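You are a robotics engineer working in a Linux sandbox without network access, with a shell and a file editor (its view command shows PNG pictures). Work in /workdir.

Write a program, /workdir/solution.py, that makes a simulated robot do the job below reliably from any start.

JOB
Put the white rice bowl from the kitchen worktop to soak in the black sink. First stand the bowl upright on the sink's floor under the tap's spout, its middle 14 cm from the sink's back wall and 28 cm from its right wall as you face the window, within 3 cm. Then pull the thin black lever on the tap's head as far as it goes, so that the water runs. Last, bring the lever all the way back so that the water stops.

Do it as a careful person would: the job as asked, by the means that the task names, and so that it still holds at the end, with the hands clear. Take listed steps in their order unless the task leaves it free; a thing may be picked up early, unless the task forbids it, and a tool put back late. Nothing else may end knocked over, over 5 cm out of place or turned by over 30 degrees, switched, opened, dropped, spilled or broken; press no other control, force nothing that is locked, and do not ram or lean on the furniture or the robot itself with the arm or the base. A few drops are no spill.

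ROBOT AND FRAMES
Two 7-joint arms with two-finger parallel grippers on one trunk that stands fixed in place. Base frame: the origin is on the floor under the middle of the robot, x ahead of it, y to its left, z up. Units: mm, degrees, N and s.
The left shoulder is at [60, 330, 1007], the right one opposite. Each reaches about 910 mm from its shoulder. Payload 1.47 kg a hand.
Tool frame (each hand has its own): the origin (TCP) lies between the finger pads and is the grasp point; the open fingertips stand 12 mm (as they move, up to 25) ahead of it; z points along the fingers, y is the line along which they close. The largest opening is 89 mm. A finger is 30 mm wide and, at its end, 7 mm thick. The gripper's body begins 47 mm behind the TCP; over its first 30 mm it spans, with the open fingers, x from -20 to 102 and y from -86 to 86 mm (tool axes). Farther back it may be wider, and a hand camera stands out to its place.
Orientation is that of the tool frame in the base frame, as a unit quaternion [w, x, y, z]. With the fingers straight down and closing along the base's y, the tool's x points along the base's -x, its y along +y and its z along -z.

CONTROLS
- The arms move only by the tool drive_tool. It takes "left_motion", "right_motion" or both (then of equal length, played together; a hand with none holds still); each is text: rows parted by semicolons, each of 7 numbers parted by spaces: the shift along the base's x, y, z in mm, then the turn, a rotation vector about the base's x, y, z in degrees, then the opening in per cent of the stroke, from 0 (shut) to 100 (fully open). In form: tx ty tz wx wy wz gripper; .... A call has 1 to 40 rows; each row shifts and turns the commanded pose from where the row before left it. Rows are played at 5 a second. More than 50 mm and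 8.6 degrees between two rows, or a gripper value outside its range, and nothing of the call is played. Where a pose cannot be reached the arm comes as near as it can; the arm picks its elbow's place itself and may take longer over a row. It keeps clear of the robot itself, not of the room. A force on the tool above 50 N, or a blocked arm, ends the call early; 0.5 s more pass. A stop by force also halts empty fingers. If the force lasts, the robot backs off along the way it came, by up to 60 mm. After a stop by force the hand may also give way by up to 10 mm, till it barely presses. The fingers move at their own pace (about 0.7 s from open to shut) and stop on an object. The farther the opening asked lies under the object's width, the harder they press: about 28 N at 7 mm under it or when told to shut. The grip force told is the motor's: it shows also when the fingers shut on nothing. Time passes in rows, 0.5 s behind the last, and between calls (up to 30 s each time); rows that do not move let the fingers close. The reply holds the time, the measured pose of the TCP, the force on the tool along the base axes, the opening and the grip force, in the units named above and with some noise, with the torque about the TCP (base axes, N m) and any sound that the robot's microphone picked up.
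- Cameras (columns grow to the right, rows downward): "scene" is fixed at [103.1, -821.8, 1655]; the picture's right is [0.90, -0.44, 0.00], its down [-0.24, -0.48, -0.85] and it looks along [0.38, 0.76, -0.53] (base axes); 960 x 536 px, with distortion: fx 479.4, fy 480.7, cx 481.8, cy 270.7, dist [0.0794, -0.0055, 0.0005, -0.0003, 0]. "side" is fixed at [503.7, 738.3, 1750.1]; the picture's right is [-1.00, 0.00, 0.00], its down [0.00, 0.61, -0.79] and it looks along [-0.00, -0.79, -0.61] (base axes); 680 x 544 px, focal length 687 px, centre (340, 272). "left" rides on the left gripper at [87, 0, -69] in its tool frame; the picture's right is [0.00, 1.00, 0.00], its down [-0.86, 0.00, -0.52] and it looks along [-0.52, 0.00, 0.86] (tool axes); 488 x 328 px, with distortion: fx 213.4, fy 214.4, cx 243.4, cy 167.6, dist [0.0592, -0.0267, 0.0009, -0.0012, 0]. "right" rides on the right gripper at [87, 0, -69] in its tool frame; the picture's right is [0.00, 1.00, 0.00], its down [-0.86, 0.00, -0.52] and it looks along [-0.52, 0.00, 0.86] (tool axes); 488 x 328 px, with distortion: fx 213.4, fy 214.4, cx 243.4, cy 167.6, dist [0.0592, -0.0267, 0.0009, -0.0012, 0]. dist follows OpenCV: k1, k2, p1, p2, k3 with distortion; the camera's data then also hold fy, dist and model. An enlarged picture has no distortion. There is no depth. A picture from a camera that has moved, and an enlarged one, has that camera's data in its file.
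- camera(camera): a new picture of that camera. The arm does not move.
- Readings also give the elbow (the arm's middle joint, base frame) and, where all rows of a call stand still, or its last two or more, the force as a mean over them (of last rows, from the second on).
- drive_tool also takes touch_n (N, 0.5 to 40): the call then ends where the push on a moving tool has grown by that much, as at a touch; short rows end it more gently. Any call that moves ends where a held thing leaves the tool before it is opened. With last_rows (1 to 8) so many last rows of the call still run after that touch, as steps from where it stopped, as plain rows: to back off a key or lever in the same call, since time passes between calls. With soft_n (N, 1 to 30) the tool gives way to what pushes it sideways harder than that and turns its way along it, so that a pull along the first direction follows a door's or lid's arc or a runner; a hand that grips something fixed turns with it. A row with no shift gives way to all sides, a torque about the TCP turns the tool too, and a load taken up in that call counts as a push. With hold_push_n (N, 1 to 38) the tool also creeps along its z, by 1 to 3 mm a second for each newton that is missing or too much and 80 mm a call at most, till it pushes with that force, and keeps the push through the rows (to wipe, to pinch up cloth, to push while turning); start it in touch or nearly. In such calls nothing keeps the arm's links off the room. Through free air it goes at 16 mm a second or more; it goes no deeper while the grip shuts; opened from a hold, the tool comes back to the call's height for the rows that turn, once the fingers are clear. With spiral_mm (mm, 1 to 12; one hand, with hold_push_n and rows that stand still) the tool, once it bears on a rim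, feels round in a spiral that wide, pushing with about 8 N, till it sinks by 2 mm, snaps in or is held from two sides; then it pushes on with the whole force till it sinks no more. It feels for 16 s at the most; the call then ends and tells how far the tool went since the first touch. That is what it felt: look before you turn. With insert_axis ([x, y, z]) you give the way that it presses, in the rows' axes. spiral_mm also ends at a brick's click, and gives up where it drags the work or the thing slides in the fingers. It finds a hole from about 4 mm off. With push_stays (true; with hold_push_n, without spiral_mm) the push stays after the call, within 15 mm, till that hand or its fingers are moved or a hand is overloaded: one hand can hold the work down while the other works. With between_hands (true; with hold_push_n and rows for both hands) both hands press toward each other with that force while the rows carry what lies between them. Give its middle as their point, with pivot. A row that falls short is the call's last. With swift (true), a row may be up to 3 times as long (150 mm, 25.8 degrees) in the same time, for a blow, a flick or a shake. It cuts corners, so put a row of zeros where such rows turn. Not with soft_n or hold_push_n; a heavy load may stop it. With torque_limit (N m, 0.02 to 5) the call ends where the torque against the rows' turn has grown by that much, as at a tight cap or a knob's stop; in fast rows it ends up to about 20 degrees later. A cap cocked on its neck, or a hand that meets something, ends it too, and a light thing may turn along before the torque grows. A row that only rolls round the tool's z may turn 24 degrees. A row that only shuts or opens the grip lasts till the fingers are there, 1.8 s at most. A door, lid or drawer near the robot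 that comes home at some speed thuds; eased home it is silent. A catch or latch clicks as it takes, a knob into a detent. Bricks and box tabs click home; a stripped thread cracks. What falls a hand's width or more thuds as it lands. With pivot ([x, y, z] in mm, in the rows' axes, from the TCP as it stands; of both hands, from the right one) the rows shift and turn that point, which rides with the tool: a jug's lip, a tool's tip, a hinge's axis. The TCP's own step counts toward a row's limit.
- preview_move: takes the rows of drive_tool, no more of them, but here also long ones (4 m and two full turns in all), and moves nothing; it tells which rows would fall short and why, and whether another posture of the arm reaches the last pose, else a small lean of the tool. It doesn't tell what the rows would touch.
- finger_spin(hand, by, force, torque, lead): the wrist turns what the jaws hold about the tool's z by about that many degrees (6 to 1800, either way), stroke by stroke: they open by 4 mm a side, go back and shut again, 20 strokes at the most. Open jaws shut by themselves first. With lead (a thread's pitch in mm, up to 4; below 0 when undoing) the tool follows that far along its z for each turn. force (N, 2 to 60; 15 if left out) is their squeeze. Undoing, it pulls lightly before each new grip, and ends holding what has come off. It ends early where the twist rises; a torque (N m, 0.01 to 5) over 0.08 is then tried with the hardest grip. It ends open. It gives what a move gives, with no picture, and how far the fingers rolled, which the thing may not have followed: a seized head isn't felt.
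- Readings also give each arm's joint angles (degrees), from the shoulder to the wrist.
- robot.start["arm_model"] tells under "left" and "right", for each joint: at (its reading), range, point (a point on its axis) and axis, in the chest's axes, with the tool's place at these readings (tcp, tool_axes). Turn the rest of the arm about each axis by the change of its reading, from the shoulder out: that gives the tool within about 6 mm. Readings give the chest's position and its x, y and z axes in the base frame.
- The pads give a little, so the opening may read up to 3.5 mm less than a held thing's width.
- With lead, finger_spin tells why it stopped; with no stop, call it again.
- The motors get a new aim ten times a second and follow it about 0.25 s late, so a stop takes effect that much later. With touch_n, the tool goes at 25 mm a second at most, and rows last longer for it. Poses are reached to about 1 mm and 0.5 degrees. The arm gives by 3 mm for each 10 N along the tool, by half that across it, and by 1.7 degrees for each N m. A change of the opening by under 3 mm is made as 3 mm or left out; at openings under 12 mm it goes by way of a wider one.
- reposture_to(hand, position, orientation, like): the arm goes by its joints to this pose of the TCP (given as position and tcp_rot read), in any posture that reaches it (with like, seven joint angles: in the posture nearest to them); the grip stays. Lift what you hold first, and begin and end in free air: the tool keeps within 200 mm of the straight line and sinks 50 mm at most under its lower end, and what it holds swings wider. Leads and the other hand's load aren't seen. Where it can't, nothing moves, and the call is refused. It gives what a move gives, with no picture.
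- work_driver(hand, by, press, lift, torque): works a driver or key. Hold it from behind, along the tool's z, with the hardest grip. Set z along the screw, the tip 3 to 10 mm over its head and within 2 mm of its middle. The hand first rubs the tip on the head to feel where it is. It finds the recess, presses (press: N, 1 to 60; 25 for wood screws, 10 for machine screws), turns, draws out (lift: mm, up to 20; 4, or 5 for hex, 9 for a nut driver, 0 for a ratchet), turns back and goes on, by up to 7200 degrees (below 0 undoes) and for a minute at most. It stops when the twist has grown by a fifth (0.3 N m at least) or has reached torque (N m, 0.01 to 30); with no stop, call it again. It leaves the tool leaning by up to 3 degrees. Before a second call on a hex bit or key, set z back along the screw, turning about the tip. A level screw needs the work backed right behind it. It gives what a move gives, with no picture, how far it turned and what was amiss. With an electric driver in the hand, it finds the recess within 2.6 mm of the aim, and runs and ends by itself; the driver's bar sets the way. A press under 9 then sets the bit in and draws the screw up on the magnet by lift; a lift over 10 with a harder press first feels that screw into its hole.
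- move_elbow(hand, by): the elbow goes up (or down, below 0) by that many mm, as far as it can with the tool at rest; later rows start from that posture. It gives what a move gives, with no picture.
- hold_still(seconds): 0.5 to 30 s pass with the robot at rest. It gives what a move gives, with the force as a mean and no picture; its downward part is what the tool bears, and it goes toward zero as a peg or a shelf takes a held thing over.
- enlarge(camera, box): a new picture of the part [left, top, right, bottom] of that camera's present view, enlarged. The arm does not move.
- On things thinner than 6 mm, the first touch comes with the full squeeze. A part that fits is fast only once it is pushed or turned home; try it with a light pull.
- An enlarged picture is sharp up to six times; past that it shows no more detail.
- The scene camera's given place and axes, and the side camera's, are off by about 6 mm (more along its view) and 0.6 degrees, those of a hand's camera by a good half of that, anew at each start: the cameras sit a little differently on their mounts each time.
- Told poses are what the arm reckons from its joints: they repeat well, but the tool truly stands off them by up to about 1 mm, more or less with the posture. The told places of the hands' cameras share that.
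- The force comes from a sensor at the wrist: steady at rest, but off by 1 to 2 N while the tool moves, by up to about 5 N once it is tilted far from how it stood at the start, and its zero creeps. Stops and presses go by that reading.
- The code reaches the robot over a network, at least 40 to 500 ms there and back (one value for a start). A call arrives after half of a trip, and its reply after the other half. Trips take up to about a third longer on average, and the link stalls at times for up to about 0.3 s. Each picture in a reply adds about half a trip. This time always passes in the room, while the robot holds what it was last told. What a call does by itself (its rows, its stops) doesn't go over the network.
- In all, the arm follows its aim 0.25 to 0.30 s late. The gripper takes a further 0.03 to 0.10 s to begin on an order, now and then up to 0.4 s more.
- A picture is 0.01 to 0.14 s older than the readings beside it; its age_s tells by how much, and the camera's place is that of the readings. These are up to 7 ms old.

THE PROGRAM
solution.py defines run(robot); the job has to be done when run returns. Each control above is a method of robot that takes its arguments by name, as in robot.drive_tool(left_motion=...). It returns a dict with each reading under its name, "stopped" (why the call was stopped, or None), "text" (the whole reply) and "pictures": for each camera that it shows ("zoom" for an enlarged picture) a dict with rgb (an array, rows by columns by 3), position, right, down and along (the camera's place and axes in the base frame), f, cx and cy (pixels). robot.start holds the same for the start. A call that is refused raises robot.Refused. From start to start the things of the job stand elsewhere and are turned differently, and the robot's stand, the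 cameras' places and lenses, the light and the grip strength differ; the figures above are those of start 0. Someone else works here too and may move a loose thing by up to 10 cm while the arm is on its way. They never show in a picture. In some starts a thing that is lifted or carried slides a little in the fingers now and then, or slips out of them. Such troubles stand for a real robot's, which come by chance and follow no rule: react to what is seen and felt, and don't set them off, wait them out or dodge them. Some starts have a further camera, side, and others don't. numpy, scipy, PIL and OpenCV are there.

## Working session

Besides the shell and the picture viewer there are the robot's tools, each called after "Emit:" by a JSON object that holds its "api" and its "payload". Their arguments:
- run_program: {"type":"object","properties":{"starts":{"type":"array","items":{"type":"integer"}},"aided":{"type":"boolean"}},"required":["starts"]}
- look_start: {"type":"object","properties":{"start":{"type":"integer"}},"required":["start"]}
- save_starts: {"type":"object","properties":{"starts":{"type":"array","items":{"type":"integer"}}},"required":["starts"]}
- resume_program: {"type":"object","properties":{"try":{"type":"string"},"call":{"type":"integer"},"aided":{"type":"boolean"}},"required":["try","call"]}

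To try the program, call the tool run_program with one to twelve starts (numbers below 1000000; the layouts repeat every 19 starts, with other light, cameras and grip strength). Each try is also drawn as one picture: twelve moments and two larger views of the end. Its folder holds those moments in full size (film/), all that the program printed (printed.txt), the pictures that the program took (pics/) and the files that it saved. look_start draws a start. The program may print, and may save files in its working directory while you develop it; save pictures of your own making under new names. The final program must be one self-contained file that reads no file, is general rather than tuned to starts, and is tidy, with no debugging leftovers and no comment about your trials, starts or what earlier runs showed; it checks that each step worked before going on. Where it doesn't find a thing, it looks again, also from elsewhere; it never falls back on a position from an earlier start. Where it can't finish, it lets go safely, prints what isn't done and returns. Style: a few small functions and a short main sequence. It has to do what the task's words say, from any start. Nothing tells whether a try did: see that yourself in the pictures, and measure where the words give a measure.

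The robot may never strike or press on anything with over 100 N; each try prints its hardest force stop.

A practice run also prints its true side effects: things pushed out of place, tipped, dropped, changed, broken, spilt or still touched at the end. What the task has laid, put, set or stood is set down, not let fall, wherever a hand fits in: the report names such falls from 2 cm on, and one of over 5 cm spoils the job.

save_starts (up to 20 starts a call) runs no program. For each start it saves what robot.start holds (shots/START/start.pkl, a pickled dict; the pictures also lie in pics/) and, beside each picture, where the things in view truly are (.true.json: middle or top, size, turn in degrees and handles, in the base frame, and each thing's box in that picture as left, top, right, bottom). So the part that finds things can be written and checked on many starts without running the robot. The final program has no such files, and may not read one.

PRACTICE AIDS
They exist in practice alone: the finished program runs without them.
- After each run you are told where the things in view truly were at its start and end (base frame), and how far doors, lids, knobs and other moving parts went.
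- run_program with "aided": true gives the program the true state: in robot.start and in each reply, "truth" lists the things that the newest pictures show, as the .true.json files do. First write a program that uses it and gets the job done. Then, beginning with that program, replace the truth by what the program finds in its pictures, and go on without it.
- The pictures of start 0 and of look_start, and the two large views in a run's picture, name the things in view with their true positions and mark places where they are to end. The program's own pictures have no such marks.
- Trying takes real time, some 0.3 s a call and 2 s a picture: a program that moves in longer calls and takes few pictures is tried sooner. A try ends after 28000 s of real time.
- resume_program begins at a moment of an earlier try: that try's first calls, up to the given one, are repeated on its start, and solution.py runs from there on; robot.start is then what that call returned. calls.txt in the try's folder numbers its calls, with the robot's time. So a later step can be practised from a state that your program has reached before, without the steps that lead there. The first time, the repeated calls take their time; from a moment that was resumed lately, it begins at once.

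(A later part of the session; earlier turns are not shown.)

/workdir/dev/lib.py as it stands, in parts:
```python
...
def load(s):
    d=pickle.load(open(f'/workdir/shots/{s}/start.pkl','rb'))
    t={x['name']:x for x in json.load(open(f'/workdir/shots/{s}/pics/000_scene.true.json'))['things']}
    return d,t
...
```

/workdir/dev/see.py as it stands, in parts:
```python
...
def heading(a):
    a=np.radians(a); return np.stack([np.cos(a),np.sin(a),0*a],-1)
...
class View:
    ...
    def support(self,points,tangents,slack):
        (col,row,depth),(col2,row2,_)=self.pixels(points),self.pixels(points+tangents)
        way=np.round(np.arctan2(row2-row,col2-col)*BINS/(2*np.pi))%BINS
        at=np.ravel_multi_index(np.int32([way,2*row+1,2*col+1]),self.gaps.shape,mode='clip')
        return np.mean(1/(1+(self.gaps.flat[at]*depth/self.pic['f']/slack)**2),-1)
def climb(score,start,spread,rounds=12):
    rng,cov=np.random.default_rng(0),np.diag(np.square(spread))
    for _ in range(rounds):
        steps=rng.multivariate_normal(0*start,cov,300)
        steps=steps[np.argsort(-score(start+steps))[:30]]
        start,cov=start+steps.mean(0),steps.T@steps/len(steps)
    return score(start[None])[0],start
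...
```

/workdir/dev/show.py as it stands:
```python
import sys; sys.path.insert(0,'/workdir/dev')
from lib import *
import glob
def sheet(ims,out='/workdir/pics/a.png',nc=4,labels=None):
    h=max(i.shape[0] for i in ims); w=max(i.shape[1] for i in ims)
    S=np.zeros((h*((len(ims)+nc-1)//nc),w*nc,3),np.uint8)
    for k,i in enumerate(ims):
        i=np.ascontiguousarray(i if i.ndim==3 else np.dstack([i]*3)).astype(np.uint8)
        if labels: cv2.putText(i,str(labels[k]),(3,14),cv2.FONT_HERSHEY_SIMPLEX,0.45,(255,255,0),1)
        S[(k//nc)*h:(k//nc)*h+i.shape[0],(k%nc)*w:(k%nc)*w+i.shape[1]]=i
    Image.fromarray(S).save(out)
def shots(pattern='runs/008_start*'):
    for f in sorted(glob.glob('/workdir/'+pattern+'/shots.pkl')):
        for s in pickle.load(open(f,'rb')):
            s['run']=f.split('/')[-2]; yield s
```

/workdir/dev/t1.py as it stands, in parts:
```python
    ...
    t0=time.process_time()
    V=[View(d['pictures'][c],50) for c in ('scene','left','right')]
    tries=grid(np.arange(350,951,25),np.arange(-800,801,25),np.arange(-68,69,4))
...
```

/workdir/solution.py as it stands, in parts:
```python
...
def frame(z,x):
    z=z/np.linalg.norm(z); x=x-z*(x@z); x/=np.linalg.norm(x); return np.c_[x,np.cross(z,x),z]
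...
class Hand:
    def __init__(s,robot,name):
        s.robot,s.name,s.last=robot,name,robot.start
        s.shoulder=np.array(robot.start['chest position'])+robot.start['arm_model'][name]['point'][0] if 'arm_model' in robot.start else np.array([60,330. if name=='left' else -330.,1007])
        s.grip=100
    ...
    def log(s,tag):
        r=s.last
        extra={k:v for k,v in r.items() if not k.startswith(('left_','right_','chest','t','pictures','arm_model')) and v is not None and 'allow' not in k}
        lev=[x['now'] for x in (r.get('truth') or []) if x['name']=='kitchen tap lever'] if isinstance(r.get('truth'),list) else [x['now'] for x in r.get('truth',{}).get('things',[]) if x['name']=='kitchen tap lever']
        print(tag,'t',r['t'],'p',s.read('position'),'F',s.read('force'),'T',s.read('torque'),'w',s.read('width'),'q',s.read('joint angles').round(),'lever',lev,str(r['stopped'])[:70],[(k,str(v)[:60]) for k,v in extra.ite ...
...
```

View /workdir/pics/a.png

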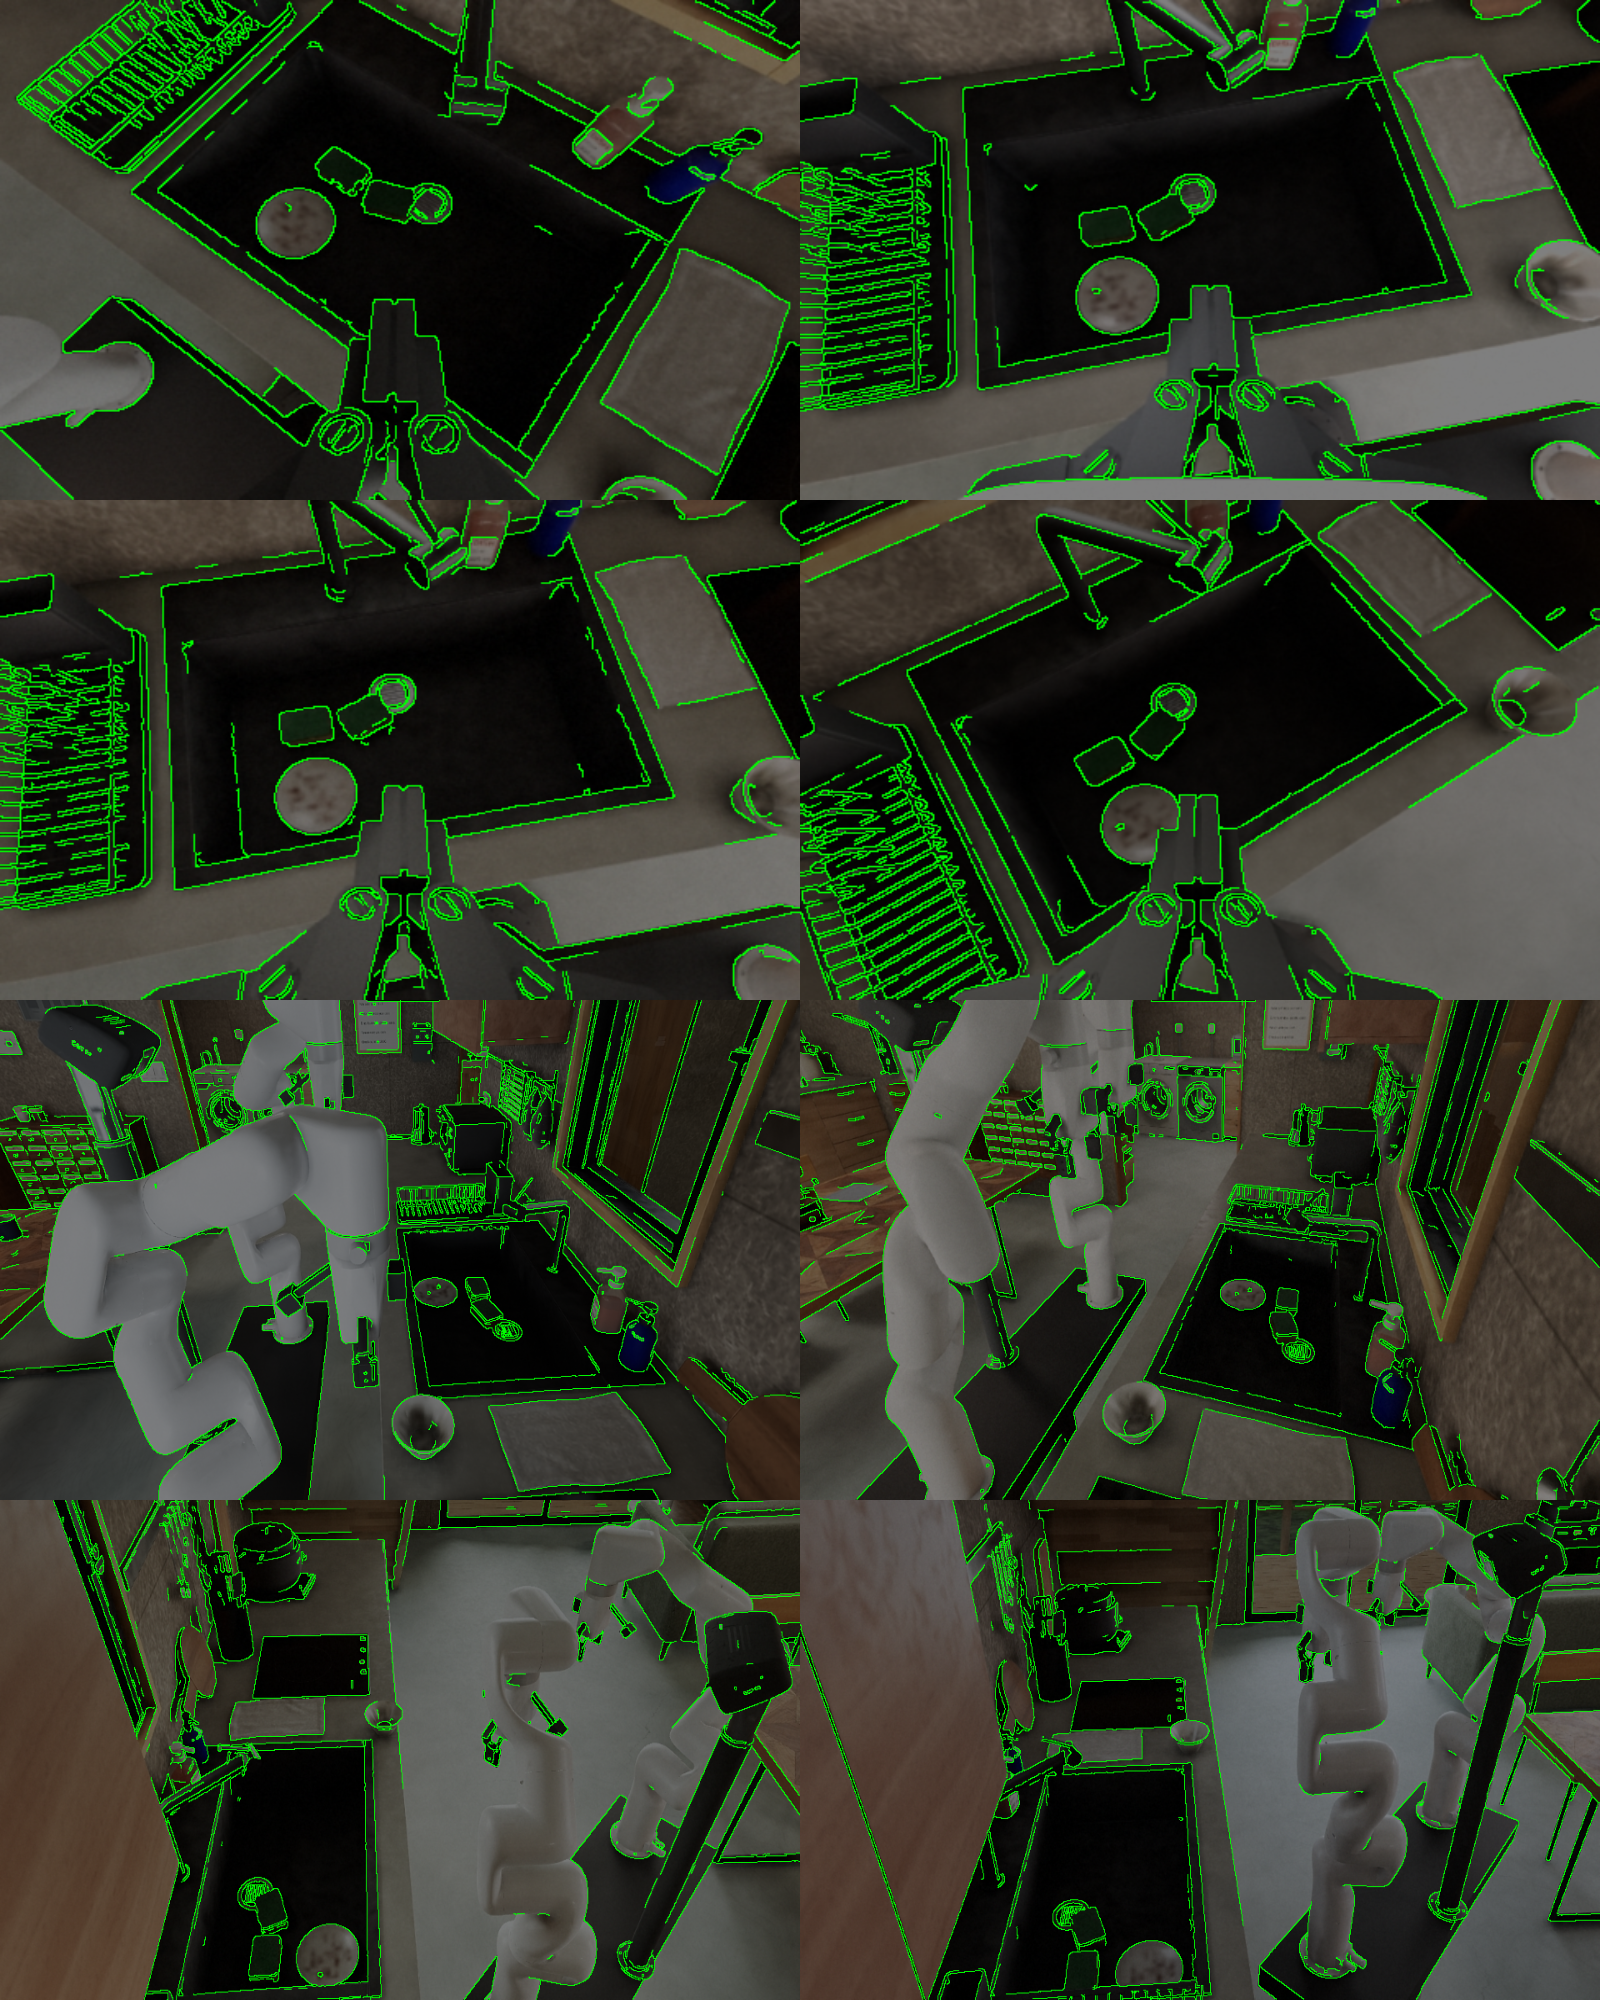

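```bash
cd /workdir && cat > dev/t5.py <<'EOF'
import sys,time; sys.path.insert(0,'/workdir/dev')
from show import *
from see import *
np.set_printoptions(suppress=True,precision=1,linewidth=200)
def lines(d):
    f,b,l,r,fi,wall,li,ri=d[:8]
    L=[((f,345),(f,-345),24),((b,-345),(b,345),24),((300,l),(-205,l),18),((-205,r),(300,r),18),((fi,320),(fi,-320),12),((wall,-345),(wall,345),12),((180,li),(-180,li),6),((-180,ri),(180,ri),6)]
    return np.concatenate([np.c_[np.linspace(a,b,n),np.tile(np.sign(np.subtract(b,a)),(n,1))] for a,b,n in L]),np.concatenate([[i]*n for i,(a,b,n) in enumerate(L)])
def outl(t,E,z):
    a,b=heading(t[:,2:3]),heading(t[:,2:3]+90)
    return np.c_[t[:,:2],np.full(len(t),z)][:,None]+a*E[:,:1]+b*E[:,1:2],a*E[:,2:3]+b*E[:,3:]
D={}
for s in shots():
    if s['tag'] in('survey','pre110'): D.setdefault(s['run'],[]).append(s)
SIG=np.array([3,3,3,.35,.35,.35])
R=[]
for run,ss in D.items():
    k=ss[0]['sink']; tr=np.array([*k['top'][:2],k['yaw']+90.])
    d,t=load(int(run.split('start')[1])); hand='right' if tr[1]<100 else 'left'
    R.append((run,tr,[View(p,40) for p in (d['pictures'][hand],ss[0]['pic'],ss[1]['pic'])]))
dims=np.array([-222.5,319,364,-365,-195,350,333,-333]); z=932.
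for it in range(3):
    E,idx=lines(dims); M=[]
    for run,tr,V in R:
        o=outl(tr[None],E,z)
        def score(m):
            for v in V: v.mount=m[:,None]
            return sum(v.support(*o,2.5) for v in V)-0.002*((m/SIG)**2).sum(1)
        sc,m=climb(score,np.zeros(6),SIG,20); M.append(m)
        for v in V: v.mount=m
    print('mounts mean',np.mean(M,0)*[1,1,1,10,10,10],'sd',np.std(M,0)*[1,1,1,10,10,10])
    for i in range(8):
        best=[]
        for dd in np.arange(-8,8.1,.5):
            d2=dims.copy(); d2[i]+=dd; E,idx=lines(d2)
            best.append(np.mean([v.support(*outl(tr[None],E[idx==i],z),2)[0] for run,tr,V in R for v in V[:2]]))
        dims[i]+=np.arange(-8,8.1,.5)[np.argmax(best)]; print(i,dims[i],round(max(best),2),end=' | ')
    print()
np.set_printoptions(precision=2)
for (run,tr,V),m in zip(R,M): print(run,m)
EOF
python3 dev/t5.py
```

```text
mounts mean [-0.4  0.5 -0.8 -0.9  1.  -0.2] sd [1.9 2.  3.2 2.1 2.6 1.5]
0 -222.0 0.71 | 1 319.0 0.49 | 2 364.0 0.78 | 3 -365.0 0.7 | 4 -194.0 0.57 | 5 350.0 0.25 | 6 334.0 0.4 | 7 -336.5 0.45 | 
mounts mean [-1.   0.6 -0.8 -0.8  1.3  0.2] sd [1.6 1.9 3.2 2.  2.4 1.7]
0 -222.0 0.73 | 1 319.0 0.49 | 2 364.0 0.78 | 3 -365.0 0.72 | 4 -194.0 0.59 | 5 350.0 0.26 | 6 334.0 0.41 | 7 -336.5 0.47 | 
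mounts mean [-1.   0.6 -0.8 -0.8  1.3  0.2] sd [1.6 1.9 3.2 2.  2.4 1.7]
0 -222.0 0.73 | 1 319.0 0.49 | 2 364.0 0.78 | 3 -365.0 0.72 | 4 -194.0 0.59 | 5 350.0 0.26 | 6 334.0 0.41 | 7 -336.5 0.47 | 
008_start0 [ 0.35 -2.39  4.21 -0.02  0.04 -0.14]
008_start1 [-1.08  1.37  1.11  0.2   0.1   0.1 ]
008_start10 [ 2.04  3.95 -3.02 -0.42 -0.17 -0.26]
008_start11 [-2.95 -0.31 -0.45  0.14  0.37 -0.04]
008_start12 [-2.79 -2.81  1.18 -0.23  0.1   0.1 ]
008_start2 [ 0.52  1.56  2.23 -0.09 -0.17  0.38]
008_start3 [-3.83  0.95 -6.97 -0.06 -0.03  0.03]
008_start5 [-0.59  2.19 -0.88 -0.23 -0.03  0.22]
008_start6 [-2.2   2.23 -2.79  0.08  0.12 -0.15]
008_start7 [ 0.5   0.72 -3.49 -0.41  0.22 -0.07]
008_start8 [-0.82 -1.16  3.21 -0.06  0.71  0.07]
008_start9 [-0.82  0.39 -4.25  0.15  0.29 -0.03]
```

```bash
cd /workdir && cat > dev/main.py <<'EOF'
"""Stand the rice bowl under the tap in the sink, run the water and stop it again."""
from collections import namedtuple

import cv2
import numpy as np
from scipy.spatial.transform import Rotation

# Sizes in mm and degrees. The sink's frame has x toward the window and y to the left;
# its origin lies on the room's floor under the middle of the basin.
WORKTOP, BASIN_FLOOR = 930, 775
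BASIN = np.array([200, 340])
GOAL = np.array([BASIN[0] - 140, 280 - BASIN[1], BASIN_FLOOR])
SINK_EDGES = [  # from, to, points; the darker side lies to the left
    ((-222, 345), (-222, -345), 20), ((319, -345), (319, 345), 20),
    ((300, 364), (-205, 364), 15), ((-205, -365), (300, -365), 15),
    ((-194, 320), (-194, -320), 12), ((350, -345), (350, 345), 8)]
BOWL_RADIUS, BOWL_HEIGHT, BOWL_FLARE = 58, 57, 27
TAP_HINGE, SPOUT_HEADING = np.array([65, -45, 1171]), 35
LEVER_SLOPE, LEVER_GRIP, LEVER_TRAVEL = 33, (45, 49), 40

UP = np.array([0.0, 0.0, 1.0])
MOUNT_PLAY = np.array([3, 3, 3, 0.35, 0.35, 0.35])
FAINT, STRONG = 10, 40

Pose = namedtuple('Pose', 'at axes')


class Unfinished(Exception):
    """A step that could not be done."""


# ---------------------------------------------------------------- geometry

def heading(angle):
    angle = np.radians(angle)
    return np.stack([np.cos(angle), np.sin(angle), 0 * angle], -1)


def bearing(way):
    return np.degrees(np.arctan2(way[1], way[0]))


def length(way):
    return np.linalg.norm(way, axis=-1)


def turn(degrees):
    return Rotation.from_rotvec(degrees, degrees=True).as_matrix()


def grid(*ranges):
    return np.stack(np.meshgrid(*ranges), -1).reshape(-1, len(ranges)).astype(float)


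def tool_axes(toward, lean, camera_side):
    """Fingers leaning from straight down toward a heading, the camera on the given side."""
    z = heading(toward) * np.sin(np.radians(lean)) - UP * np.cos(np.radians(lean))
    y = np.cross(z, camera_side)
    y /= length(y)
    return np.c_[np.cross(y, z), y, z]


def behind(pose, distance):
    return Pose(pose.at - pose.axes[:, 2] * distance, pose.axes)


def to_base(sink, points):
    return sink.at + points @ sink.axes.T


def to_sink(sink, points):
    return (points - sink.at) @ sink.axes


def ground(points):
    """Height of what lies under points given in the sink's frame."""
    return np.where((abs(points[..., :2]) < BASIN).all(-1), BASIN_FLOOR, WORKTOP)


# ---------------------------------------------------------------- seeing

class View:
    """A picture's edges, sorted by their direction, for matching outlines against."""
    WAYS = 24

    def __init__(self, picture, contrast, mount=np.zeros(6)):
        self.picture, self.mount = picture, mount
        grey = cv2.resize(np.float32(picture['rgb']).mean(2), None, fx=2, fy=2)
        grey = 100 * np.log(cv2.GaussianBlur(grey, (0, 0), 1.4) + 20)
        dx, dy = cv2.Sobel(grey, -1, 1, 0), cv2.Sobel(grey, -1, 0, 1)
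        flat = cv2.Canny(np.int16(dx), np.int16(dy), contrast, contrast + 20, L2gradient=True) == 0
        way = np.arctan2(-dx, dy) * self.WAYS / (2 * np.pi)
        others = (flat | ((way - k + 1.2) % self.WAYS > 2.4) for k in range(self.WAYS))
        self.gaps = np.stack([cv2.distanceTransform(np.uint8(o), cv2.DIST_L2, 5) / 2 for o in others])
        self.gaps[:, [0, -1]] = self.gaps[:, :, [0, -1]] = 1e4

    def project(self, points):
        """Column, row and depth of points, allowing for how the camera sits on its mount."""
        p = self.picture
        local = (points - p['position']) @ np.c_[p['right'], p['down'], p['along']]
        local = local - self.mount[..., :3] - np.cross(np.radians(self.mount[..., 3:]), local)
        depth = np.maximum(local[..., 2], 20)
        x, y = local[..., 0] / depth, local[..., 1] / depth
        k1, k2, p1, p2, k3 = p.get('dist', np.zeros(5))
        r = np.minimum(x * x + y * y, 2)
        gain = 1 + r * (k1 + r * (k2 + r * k3))
        x, y = x * gain + 2 * p1 * x * y + p2 * (r + 2 * x * x), y * gain + 2 * p2 * x * y + p1 * (r + 2 * y * y)
        return p['f'] * x + p['cx'], p.get('fy', p['f']) * y + p['cy'], depth

    def support(self, points, tangents, slack):
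        """Share of an outline's points that have a like-directed edge within about slack mm."""
        (col, row, depth), (col2, row2, _) = self.project(points), self.project(points + tangents)
        way = np.round(np.arctan2(row2 - row, col2 - col) * self.WAYS / (2 * np.pi)) % self.WAYS
        cell = np.ravel_multi_index(np.int32([way, 2 * row + 1, 2 * col + 1]), self.gaps.shape, mode='clip')
        gap = self.gaps.take(cell) * depth / self.picture['f']
        return np.mean(1 / (1 + (gap / slack) ** 2), -1)


def climb(score, start, spread, rounds=14):
    """The best score near start, and where it is."""
    random, cover = np.random.default_rng(0), np.diag(np.square(spread))
    for _ in range(rounds):
        steps = random.multivariate_normal(0 * start, cover, 300)
        steps = steps[np.argsort(-score(start + steps))[:30]]
        start, cover = start + steps.mean(0), steps.T @ steps / len(steps)
    return score(start[None])[0], start


def match(views, outline, guesses, spread, slack):
    """Refine the likeliest guesses; gives the best one's support, summed over the views, and its values."""
    def score(values, slack=slack):
        points, tangents = outline(values)
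        return sum(view.support(points, tangents, slack) for view in views)

    batches = np.array_split(guesses, len(guesses) // 500 + 1)
    rough = np.concatenate([score(batch, 1.5 * spread[0]) for batch in batches])
    return max((climb(score, guess, spread) for guess in guesses[np.argsort(-rough)[:5]]), key=lambda fit: fit[0])


def sink_outline(places):
    """The black rim's edges for rows of x, y, yaw."""
    flat = np.concatenate([np.linspace(a, b, n) for a, b, n in SINK_EDGES])
    ways = np.concatenate([[np.sign(np.subtract(b, a))] * n for a, b, n in SINK_EDGES])
    axes = np.stack([heading(places[:, 2]), heading(places[:, 2] + 90)], 1)
    return places[:, None, :3] * [1, 1, 0] + flat @ axes + UP * (WORKTOP + 2), ways @ axes


def bowl_outline(feet):
    """The white rim of upright bowls that stand at these places."""
    ring = heading(np.arange(0, 360, 6))
    return feet[:, None] + UP * BOWL_HEIGHT + ring * BOWL_RADIUS, np.cross(ring, UP)


def see_sink(pictures):
    """The sink's x, y and yaw, roughly, or None."""
    guesses = grid(range(350, 951, 25), range(-800, 801, 25), range(-68, 69, 4))
    support, place = match([View(p, STRONG) for p in pictures], sink_outline, guesses, (10, 10, 2), 6)
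    note('sink', support, place)
    return place if support > 0.25 * len(pictures) else None


def see_bowl(views, sink, least, near=None):
    """Where the bowl's foot stands, anywhere on the worktop or in the basin or near a place, or None."""
    spots = grid(range(-300, 260, 8), range(-900, 901, 8))
    spots = to_base(sink, np.c_[spots, ground(spots)])
    if near is not None:
        spots = spots[length(spots - near) < 130]
    support, foot = match(views, bowl_outline, spots, (3, 3, 3), 2)
    note('bowl', support, foot)
    return foot if support > least else None


# ---------------------------------------------------------------- moving

class Hand:
    """One arm with its gripper and camera."""

    def __init__(self, robot, name):
        self.robot, self.name, self.reply = robot, name, robot.start
        self.shoulder = np.add(robot.start['chest position'], robot.start['arm_model'][name]['point'][0])
        self.opening, self.mount = 100, np.zeros(6)

    def read(self, key):
        return np.array(self.reply[f'{self.name}_{key}'], float)

    @property
    def pose(self):
        return Pose(self.read('position'), Rotation.from_quat(np.roll(self.read('tcp_rot'), -1)).as_matrix())

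    @property
    def holds(self):
        return self.opening == 0 and self.read('width') > 1.2

    def picture(self):
        return self.robot.camera(camera=self.name)['pictures'][self.name]

    def look(self, contrast=FAINT):
        return View(self.picture(), contrast, self.mount)

    def drive(self, rows, **options):
        """Play rows of shift and turn; False if something stopped them."""
        for first in range(0, len(rows), 40):
            text = ';'.join(' '.join(f'{v:.3f}' for v in (*row, self.opening)) for row in rows[first:first + 40])
            self.reply = self.robot.drive_tool(**{f'{self.name}_motion': text}, **options)
            if self.reply['stopped']:
                return False
        return True

    def move(self, *poses, step=35, **options):
        """Go straight from pose to pose; True if the hand got to the last."""
        rows = []
        for last, pose in zip((self.pose, *poses), poses):
            shift, spin = pose.at - last.at, Rotation.from_matrix(pose.axes @ last.axes.T).as_rotvec(degrees=True)
            count = int(max(length(shift) / step, length(spin) / 7)) + 1
            rows += [np.r_[shift, spin] / count] * count
        return self.drive(rows, **options) and length(self.pose.at - poses[-1].at) < 5

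    def jaws(self, opening, **options):
        self.opening = opening
        self.drive(np.zeros((5, 6)), **options)

    def stand_by(self, toward):
        """Take a plain posture high over the worktop: elbow up, fingers down, camera outward."""
        pose = Pose(self.shoulder + heading(toward) * 330 + UP * 280, tool_axes(toward, 0, heading(toward)))
        joints = [toward if self.name == 'right' else -toward, 0, 0, 90, 0, 70, 0]
        quaternion = np.roll(Rotation.from_matrix(pose.axes).as_quat(), 1)
        try:
            self.reply = self.robot.reposture_to(hand=self.name, position=pose.at.tolist(),
                                                 orientation=quaternion.tolist(), like=[float(j) for j in joints])
        except self.robot.Refused:
            self.move(pose)

    def overlook(self, point):
        """Rise and bring the camera over a point of the worktop, or as near as is easy."""
        way = (point - self.shoulder)[:2]
        toward = bearing(way)
        high = self.shoulder + heading(toward) * np.clip(length(way) - 220, 250, 560) + UP * 340
        at, axes = self.pose
        self.move(Pose(at + UP * max(0, 1080 - at[2]), axes), Pose(high, tool_axes(toward, 45, UP)))


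# ---------------------------------------------------------------- finding the sink

def find_sink(robot, hands):
    """The sink's rough place, from where the cameras stand or else from higher up."""
    place = see_sink([robot.start['pictures'][name] for name in ('scene', 'left', 'right')])
    for hand in hands:
        if place is None:
            hand.stand_by(0)
            hand.overlook(hand.shoulder + heading(0) * 550)
            place = see_sink([hand.picture(), robot.camera(camera='scene')['pictures']['scene']])
    if place is None:
        raise Unfinished('the sink was not found')
    return Pose(place * [1, 1, 0], turn(UP * place[2]))


def measure_sink(hand, sink):
    """Fit the sink's place and the camera's seat on its mount together, from differently turned views."""
    views = [View(hand.robot.start['pictures'][hand.name], STRONG)]
    spread = np.r_[5, 5, 0.5, MOUNT_PLAY]

    def score(values):
        outline = sink_outline(values)
        for view in views:
            view.mount = values[:, None, 3:]
        return sum(view.support(*outline, 2.5) for view in views) - 0.002 * length(values[:, 3:] / MOUNT_PLAY) ** 2

    for aside in (0, -150, 150):
        hand.overlook(to_base(sink, np.array([0, aside, 0])))
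        views.append(View(hand.picture(), STRONG))
        guesses = grid(range(-48, 49, 8), range(-48, 49, 8), range(-3, 4)) + [*sink.at[:2], bearing(sink.axes[:, 0])]
        support, place = match(views[-1:], sink_outline, guesses, (4, 4, 0.5), 5)
        note('survey', support, place)
        if support > 0.5:
            support, values = climb(score, np.r_[place, np.zeros(6)], spread, 30)
            note('calib', support, values)
            hand.mount = values[3:]
            return Pose(values[:3] * [1, 1, 0], turn(UP * values[2]))
    raise Unfinished('the sink could not be measured')


def pick_hand(hands, sink, bowl):
    """The hand with the shorter reach to its work; the other one stands aside."""
    places = [to_base(sink, GOAL)] + ([] if bowl is None else [bowl])
    hand, idle = sorted(hands, key=lambda h: length((places - h.shoulder)[:, :2]).max())
    idle.stand_by(80 * np.sign(idle.shoulder[1]))
    hand.stand_by(bearing(sink.at - hand.shoulder))
    hand.opening = 0
    return hand


# ---------------------------------------------------------------- the bowl

def search_bowl(hand, sink):
    """Look over the basin and the worktop round it until the bowl is seen."""
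    hand.opening = 0
    for spot in ((0, -150), (-150, -450), (0, 150), (-150, 450), (0, -650), (150, -250)):
        hand.overlook(to_base(sink, np.r_[spot, 0]))
        bowl = see_bowl([hand.look()], sink, 0.6)
        if bowl is not None:
            return bowl
    raise Unfinished('the bowl was not found standing upright')


def rim_pose(bowl, toward, side):
    """Fingers astride the bowl's wall and in line with it."""
    axes = tool_axes(toward, BOWL_FLARE, heading(toward + 90 * side))
    return Pose(bowl + UP * BOWL_HEIGHT - heading(toward) * (BOWL_RADIUS - 1.5) + axes[:, 2] * 14, axes)


def choose_grip(hand, sink, bowl):
    """The heading and camera side that keep the hand off the basin's walls and the wrist in easy reach."""
    body = np.r_[grid((-25, 110), (-80, 80), (-47, -100)), grid((-55, 55), (-55, 55), (-150, -210))]
    outward, onward = bearing(bowl - hand.shoulder), bearing(to_base(sink, GOAL) - hand.shoulder)

    def cost(grip):
        pose = rim_pose(bowl, *grip)
        points = to_sink(sink, to_base(pose, body))
        in_wall = np.minimum((abs(points[:, :2]) - BASIN + 15).max(1), WORKTOP + 15 - points[:, 2]).max()
        reach = length((behind(pose, 247).at - hand.shoulder)[:2])
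        return 10 * max(in_wall, 0) + 2 * max(reach - 540, 240 - reach, 0) + 50 * length(heading(grip[0]) - heading(onward))

    return min(((outward - side * angle, side) for angle in range(0, 181, 10) for side in (1, -1)), key=cost)


def take_bowl(hand, sink, bowl):
    """Close in by stages, making sure at each that the bowl is still there. Gives the grip, or None."""
    grip = choose_grip(hand, sink, bowl)
    note('grip', *grip)
    hand.opening = 50
    start = behind(rim_pose(bowl, *grip), 120)
    if not hand.move(Pose(start.at + UP * max(0, min(hand.pose.at[2], 1080) - start.at[2]), start.axes), start):
        return None
    for distance, options in ((60, {}), (0, {'step': 5, 'touch_n': 4}), (None, {})):
        seen = see_bowl([hand.look()], sink, 0.55, near=bowl)
        if seen is None or length(seen - bowl) > (25 if distance == 60 else 6):
            return None
        bowl = seen
        if distance is not None and not hand.move(behind(rim_pose(bowl, *grip), distance), **options):
            return None
    hand.jaws(0)
    return (bowl, *grip) if hand.holds else None


def carry_bowl(hand, sink, bowl, toward, side):
    """Carry the bowl low over the worktop and down into the basin, till it hangs just over its place."""
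    goal = to_base(sink, GOAL)
    onward = bearing(goal - hand.shoulder)
    clear = to_base(sink, np.clip(to_sink(sink, bowl), GOAL - [30, 150, 0], GOAL + [30, 150, 200]))
    return (hand.move(rim_pose(bowl + UP * 30, toward, side), step=10) and hand.holds
            and hand.move(rim_pose(clear + UP * 30, onward, side), rim_pose(goal + UP * 25, onward, side), step=25))


def let_go(hand):
    """Lower a held bowl till it stands, open the fingers and draw them back."""
    if hand.holds:
        at, axes = hand.pose
        hand.move(Pose(np.r_[at[:2], BASIN_FLOOR + 35], axes), step=2, touch_n=3)
    hand.jaws(max(hand.opening, 40))
    hand.move(behind(hand.pose, 50), step=15)
    hand.move(behind(hand.pose, 70))


def put_bowl_in_sink(hand, sink, bowl):
    """Bring the bowl to its place, finding it anew whenever it has moved or slipped."""
    goal = to_base(sink, GOAL)
    for _ in range(10):
        bowl = search_bowl(hand, sink) if bowl is None else bowl
        if length(bowl - goal) < 15:
            return
        held = take_bowl(hand, sink, bowl)
        if held and carry_bowl(hand, sink, *held):
            bowl = goal
        if held or hand.pose.at[2] < bowl[2] + 130:
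            let_go(hand)
        bowl = see_bowl([hand.look()], sink, 0.6, near=bowl)
    raise Unfinished('the bowl is not at its place in the sink')


# ---------------------------------------------------------------- the tap

def swing_lever(hand, hinge, axis, unloaded, sweep):
    """Turn the gripped lever about its hinge till it bears on its stop; gives the angle it went."""
    start = hand.pose
    arc = [Pose(hinge + turn(axis * a) @ (start.at - hinge), turn(axis * a) @ start.axes) for a in range(2, sweep, 2)]
    hand.move(*arc, soft_n=3)
    for _ in range(14):
        arm = hand.pose.at - hinge
        force, torque = hand.read('force') - unloaded[0], hand.read('torque') - unloaded[1]
        gone = Rotation.from_matrix(hand.pose.axes @ start.axes.T).as_rotvec(degrees=True) @ axis
        note('lever', gone, (np.cross(arm, force) / 1000 + torque) @ axis)
        if (np.cross(arm, force) / 1000 + torque) @ axis < -0.5:
            return gone
        hand.drive([np.r_[turn(axis * 1.5) @ arm - arm, axis * 1.5], np.zeros(6)])
    return 0


def run_water(hand, sink):
    hinge, spout = to_base(sink, TAP_HINGE), bearing(sink.axes[:, 0]) + SPOUT_HEADING
    axis = np.cross(heading(spout), UP)
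    toward = spout - 42
    view = Pose(hinge - heading(toward) * 150 + UP * 15, tool_axes(toward, 85, UP))
    hand.opening = 100
    hand.move(Pose(hand.pose.at + UP * 150, hand.pose.axes), view)
    hand.look()
    middle = hinge + heading(spout) * LEVER_GRIP[0] + UP * LEVER_GRIP[1]
    toward = spout - np.clip(spout - bearing(middle - hand.shoulder), -32, 32)
    grip = Pose(middle, tool_axes(toward, 70, turn(axis * LEVER_SLOPE) @ heading(spout)))
    hand.opening = 36
    hand.move(behind(grip, 150), behind(grip, 45))
    if not hand.move(grip, step=5, touch_n=5):
        raise Unfinished('the lever was not reached')
    unloaded = hand.read('force'), hand.read('torque')
    hand.jaws(0, soft_n=2)
    if not 6 < hand.read('width') < 13:
        raise Unfinished('the lever was not gripped')
    opened = swing_lever(hand, hinge, axis, unloaded, 34)
    hand.jaws(0, soft_n=3)
    shut = swing_lever(hand, hinge, -axis, unloaded, 34)
    hand.jaws(0, soft_n=3)
    hand.jaws(36)
    hand.move(behind(hand.pose, 45), step=15)
    hand.opening = 100
    hand.move(behind(grip, 150), view)
    hand.look()
    print('lever', opened, shut)


def run(robot):
    hands = [Hand(robot, 'left'), Hand(robot, 'right')]
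    try:
        sink = find_sink(robot, hands)
        bowl = see_bowl([View(p, FAINT) for p in robot.start['pictures'].values()], sink, 0.7)
        hand = pick_hand(hands, sink, bowl)
        sink = measure_sink(hand, sink)
        put_bowl_in_sink(hand, sink, bowl)
        run_water(hand, sink)
        hand.overlook(sink.at)
        see_bowl([hand.look()], sink, 0.6)
    except Unfinished as reason:
        print('Not done:', reason)
EOF
cat > dev/harness.py <<'EOF'


# ---- development harness
import pickle, time, traceback
np.set_printoptions(suppress=True, precision=2, linewidth=220)
_LOG = open('log.txt', 'w')
def note(*a):
    print('  NOTE', *[np.round(x, 2) if not isinstance(x, str) else x for x in a], file=_LOG, flush=True)
def _things(r):
    t = r.get('truth') or []
    return {x['name']: x for x in (t['things'] if isinstance(t, dict) else t)}
class _Spy:
    def __init__(s, robot): s._r = robot; s.start = robot.start; s.Refused = robot.Refused; s.shots = []; s.n = 0; s.last = robot.start
    def __getattr__(s, name):
        def call(**kw):
            s.n += 1
            try: r = getattr(s._r, name)(**kw)
            except s._r.Refused as e:
                print(s.n, name, 'REFUSED', e, file=_LOG, flush=True); raise
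            h = kw.get('hand') or kw.get('camera') or ('left' if 'left_motion' in kw else 'right')
            t = _things(r); b = t.get('rice bowl'); l = t.get('kitchen tap lever')
            tr = (b and (b['centre'], b['tilt']), l and l['now'])
            if name == 'camera':
                s.shots.append(dict(n=s.n, pic=r['pictures'][h], truth=t, cam=h, pose=(s.last.get(h + '_position'), s.last.get(h + '_tcp_rot'))))
                print(s.n, 'camera', h, 't', r.get('t'), tr, file=_LOG, flush=True)
            elif h + '_position' in r:
                s.last = r
                o = {k: v for k, v in kw.items() if not k.endswith('motion') and k not in ('position', 'orientation', 'like', 'hand')}
                extra = [(k, str(v)[:90]) for k, v in r.items() if not k.startswith(('left_', 'right_', 'chest', 'pictures', 'arm_model', 'stopped')) and k not in ('t', 'text', 'truth') and v is not None and 'allow' not in k]
                g = lambda k: np.array(r[h + '_' + k])
                print(s.n, name[:5], h, kw.get(h + '_motion', '').count(';') + 1, o, 't', r['t'], 'p', g('position'), 'F', g('force'), 'w', g('width'), 'q', g('joint angles').round().astype(int), 'el', g('elbow').round().astype(int), tr if t else '', r['stopped'] or '', extra or '', file=_LOG, flush=True)
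            return r
        return call
_run = run
def run(robot):
    spy = _Spy(robot)
    try: _run(spy)
    except Exception: traceback.print_exc(); traceback.print_exc(file=_LOG)
    pickle.dump(dict(shots=spy.shots, start={k: v for k, v in robot.start.items()}), open('shots.pkl', 'wb'))
    _LOG.flush()
EOF
cat dev/main.py dev/harness.py > solution.py; python3 -c "
import ast;ast.parse(open('solution.py').read())"; rm -f log.txt
```

```text
(no output)
```

Emit:
{"api": "run_program", "payload": {"starts": [0,4,9], "aided": true}}

```text
start 0: the program ran to its end; ended at 109 s after 47 calls; force stops 0; side effects: none; picture: runs/009_start0/film.png
truly, at the start (base frame, mm): rice bowl middle [416.0, -414.0, 959.0], turned 89.0 degrees; kitchen sink top [595.0, 65.0, 775.0], turned -90.0 degrees; kitchen tap lever middle [685.0, 38.0, 1211.0], turned to -0.0 degrees (shut 0.0, open 40.0)
truly, at the end (base frame, mm): rice bowl middle [653.0, 4.0, 804.0], turned 92.0 degrees; kitchen sink top [595.0, 65.0, 775.0], turned -90.0 degrees; kitchen tap lever middle [685.0, 38.0, 1211.0], turned to -0.0 degrees (shut 0.0, open 40.0)
truly, parts that move: kitchen tap lever turns from 0 (shut) to 40 (open) degrees: -0 at the start, -0 to 40 on the way, -0 at the end; induction hob minus button slides from 0 (shut) to 3 (open) mm: -0 at the start, -0 to -0 on the way, -0 at the end; induction hob plus button slides from 0 (shut) to 3 (open) mm: -0 at the start, -0 to -0 on the way, -0 at the end; induction hob power button slides from 0 (shut) to 3 (open) mm: -0 at the start, -0 to -0 on the way, -0 at the end; dish soap pump slides from 0 (shut) to 13 (open) mm: -0 at the start, -0 to -0 on the way, -0 at the end; hand soap pump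 slides from 0 (shut) to 13 (open) mm: -0 at the start, -0 to -0 on the way, -0 at the end; kitchen window handle turns from 0 (shut) to 85 (open) degrees: 0 at the start, 0 to 0 on the way, 0 at the end
lever 41.24980039702998 42.2414402531509

start 4: the program ran to its end; ended at 117 s after 55 calls; force stops 0; side effects: none; picture: runs/009_start4/film.png
truly, at the start (base frame, mm): rice bowl middle [609.0, -198.0, 959.0], turned 0.0 degrees; kitchen sink top [795.0, 265.0, 775.0], turned -90.0 degrees; kitchen tap lever middle [885.0, 237.0, 1211.0], turned to -0.0 degrees (shut 0.0, open 40.0)
truly, at the end (base frame, mm): rice bowl middle [854.0, 208.0, 804.0], turned 28.0 degrees; kitchen sink top [795.0, 265.0, 775.0], turned -90.0 degrees; kitchen tap lever middle [885.0, 237.0, 1212.0], turned to 0.1 degrees (shut 0.0, open 40.0)
truly, parts that move: kitchen tap lever turns from 0 (shut) to 40 (open) degrees: -0 at the start, -0 to 40 on the way, 0.1 at the end; induction hob minus button slides from 0 (shut) to 3 (open) mm: -0 at the start, -0 to -0 on the way, -0 at the end; induction hob plus button slides from 0 (shut) to 3 (open) mm: -0 at the start, -0 to -0 on the way, -0 at the end; induction hob power button slides from 0 (shut) to 3 (open) mm: -0 at the start, -0 to -0 on the way, -0 at the end; plastic waste bin right lid turns from 0 (shut) to 84 (open) degrees: -0 at the start, -0 to -0 on the way, -0 at the end; plastic waste bin left lid turns from 0 (shut) to 84 (open) degrees: -0 at the start, -0 to -0 on the way, -0 at the end; can bin left lid turns from 0 (shut) to 84 (open) degrees: -0 at the start, -0 to -0 on the way, -0 at the end; dish soap pump slides from 0 (shut) to 13 (open) mm: -0 at the start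, -0 to -0 on the way, -0 at the end
lever 41.57157202341859 41.649424618887586

start 9: the program ran to its end; ended at 101 s after 47 calls; force stops 0; side effects: none; picture: runs/009_start9/film.png
truly, at the start (base frame, mm): rice bowl middle [763.0, -4.0, 959.0], turned 44.0 degrees; kitchen sink top [658.0, 467.0, 775.0], turned -45.0 degrees; kitchen tap lever middle [741.0, 511.0, 1211.0], turned to -0.0 degrees (shut 0.0, open 40.0)
truly, at the end (base frame, mm): rice bowl middle [740.0, 466.0, 804.0], turned 71.0 degrees; kitchen sink top [658.0, 467.0, 775.0], turned -45.0 degrees; kitchen tap lever middle [741.0, 511.0, 1211.0], turned to -0.0 degrees (shut 0.0, open 40.0)
truly, parts that move: kitchen tap lever turns from 0 (shut) to 40 (open) degrees: -0 at the start, -0 to 40 on the way, -0 at the end; induction hob minus button slides from 0 (shut) to 3 (open) mm: -0 at the start, -0 to -0 on the way, -0 at the end; induction hob plus button slides from 0 (shut) to 3 (open) mm: -0 at the start, -0 to -0 on the way, -0 at the end; plastic waste bin right lid turns from 0 (shut) to 84 (open) degrees: -0 at the start, -0 to -0 on the way, -0 at the end; plastic waste bin left lid turns from 0 (shut) to 84 (open) degrees: -0 at the start, -0 to -0 on the way, -0 at the end; can bin left lid turns from 0 (shut) to 84 (open) degrees: -0 at the start, -0 to -0 on the way, -0 at the end; dish soap pump slides from 0 (shut) to 13 (open) mm: -0 at the start, -0 to -0 on the way, -0 at the end; burnable waste bin right lid turns from 0 (shut) to 84 (open) degrees: -0 at the start, -0 to -0 on the way, -0 at the end
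lever 41.11265241086711 41.82924225448551
```

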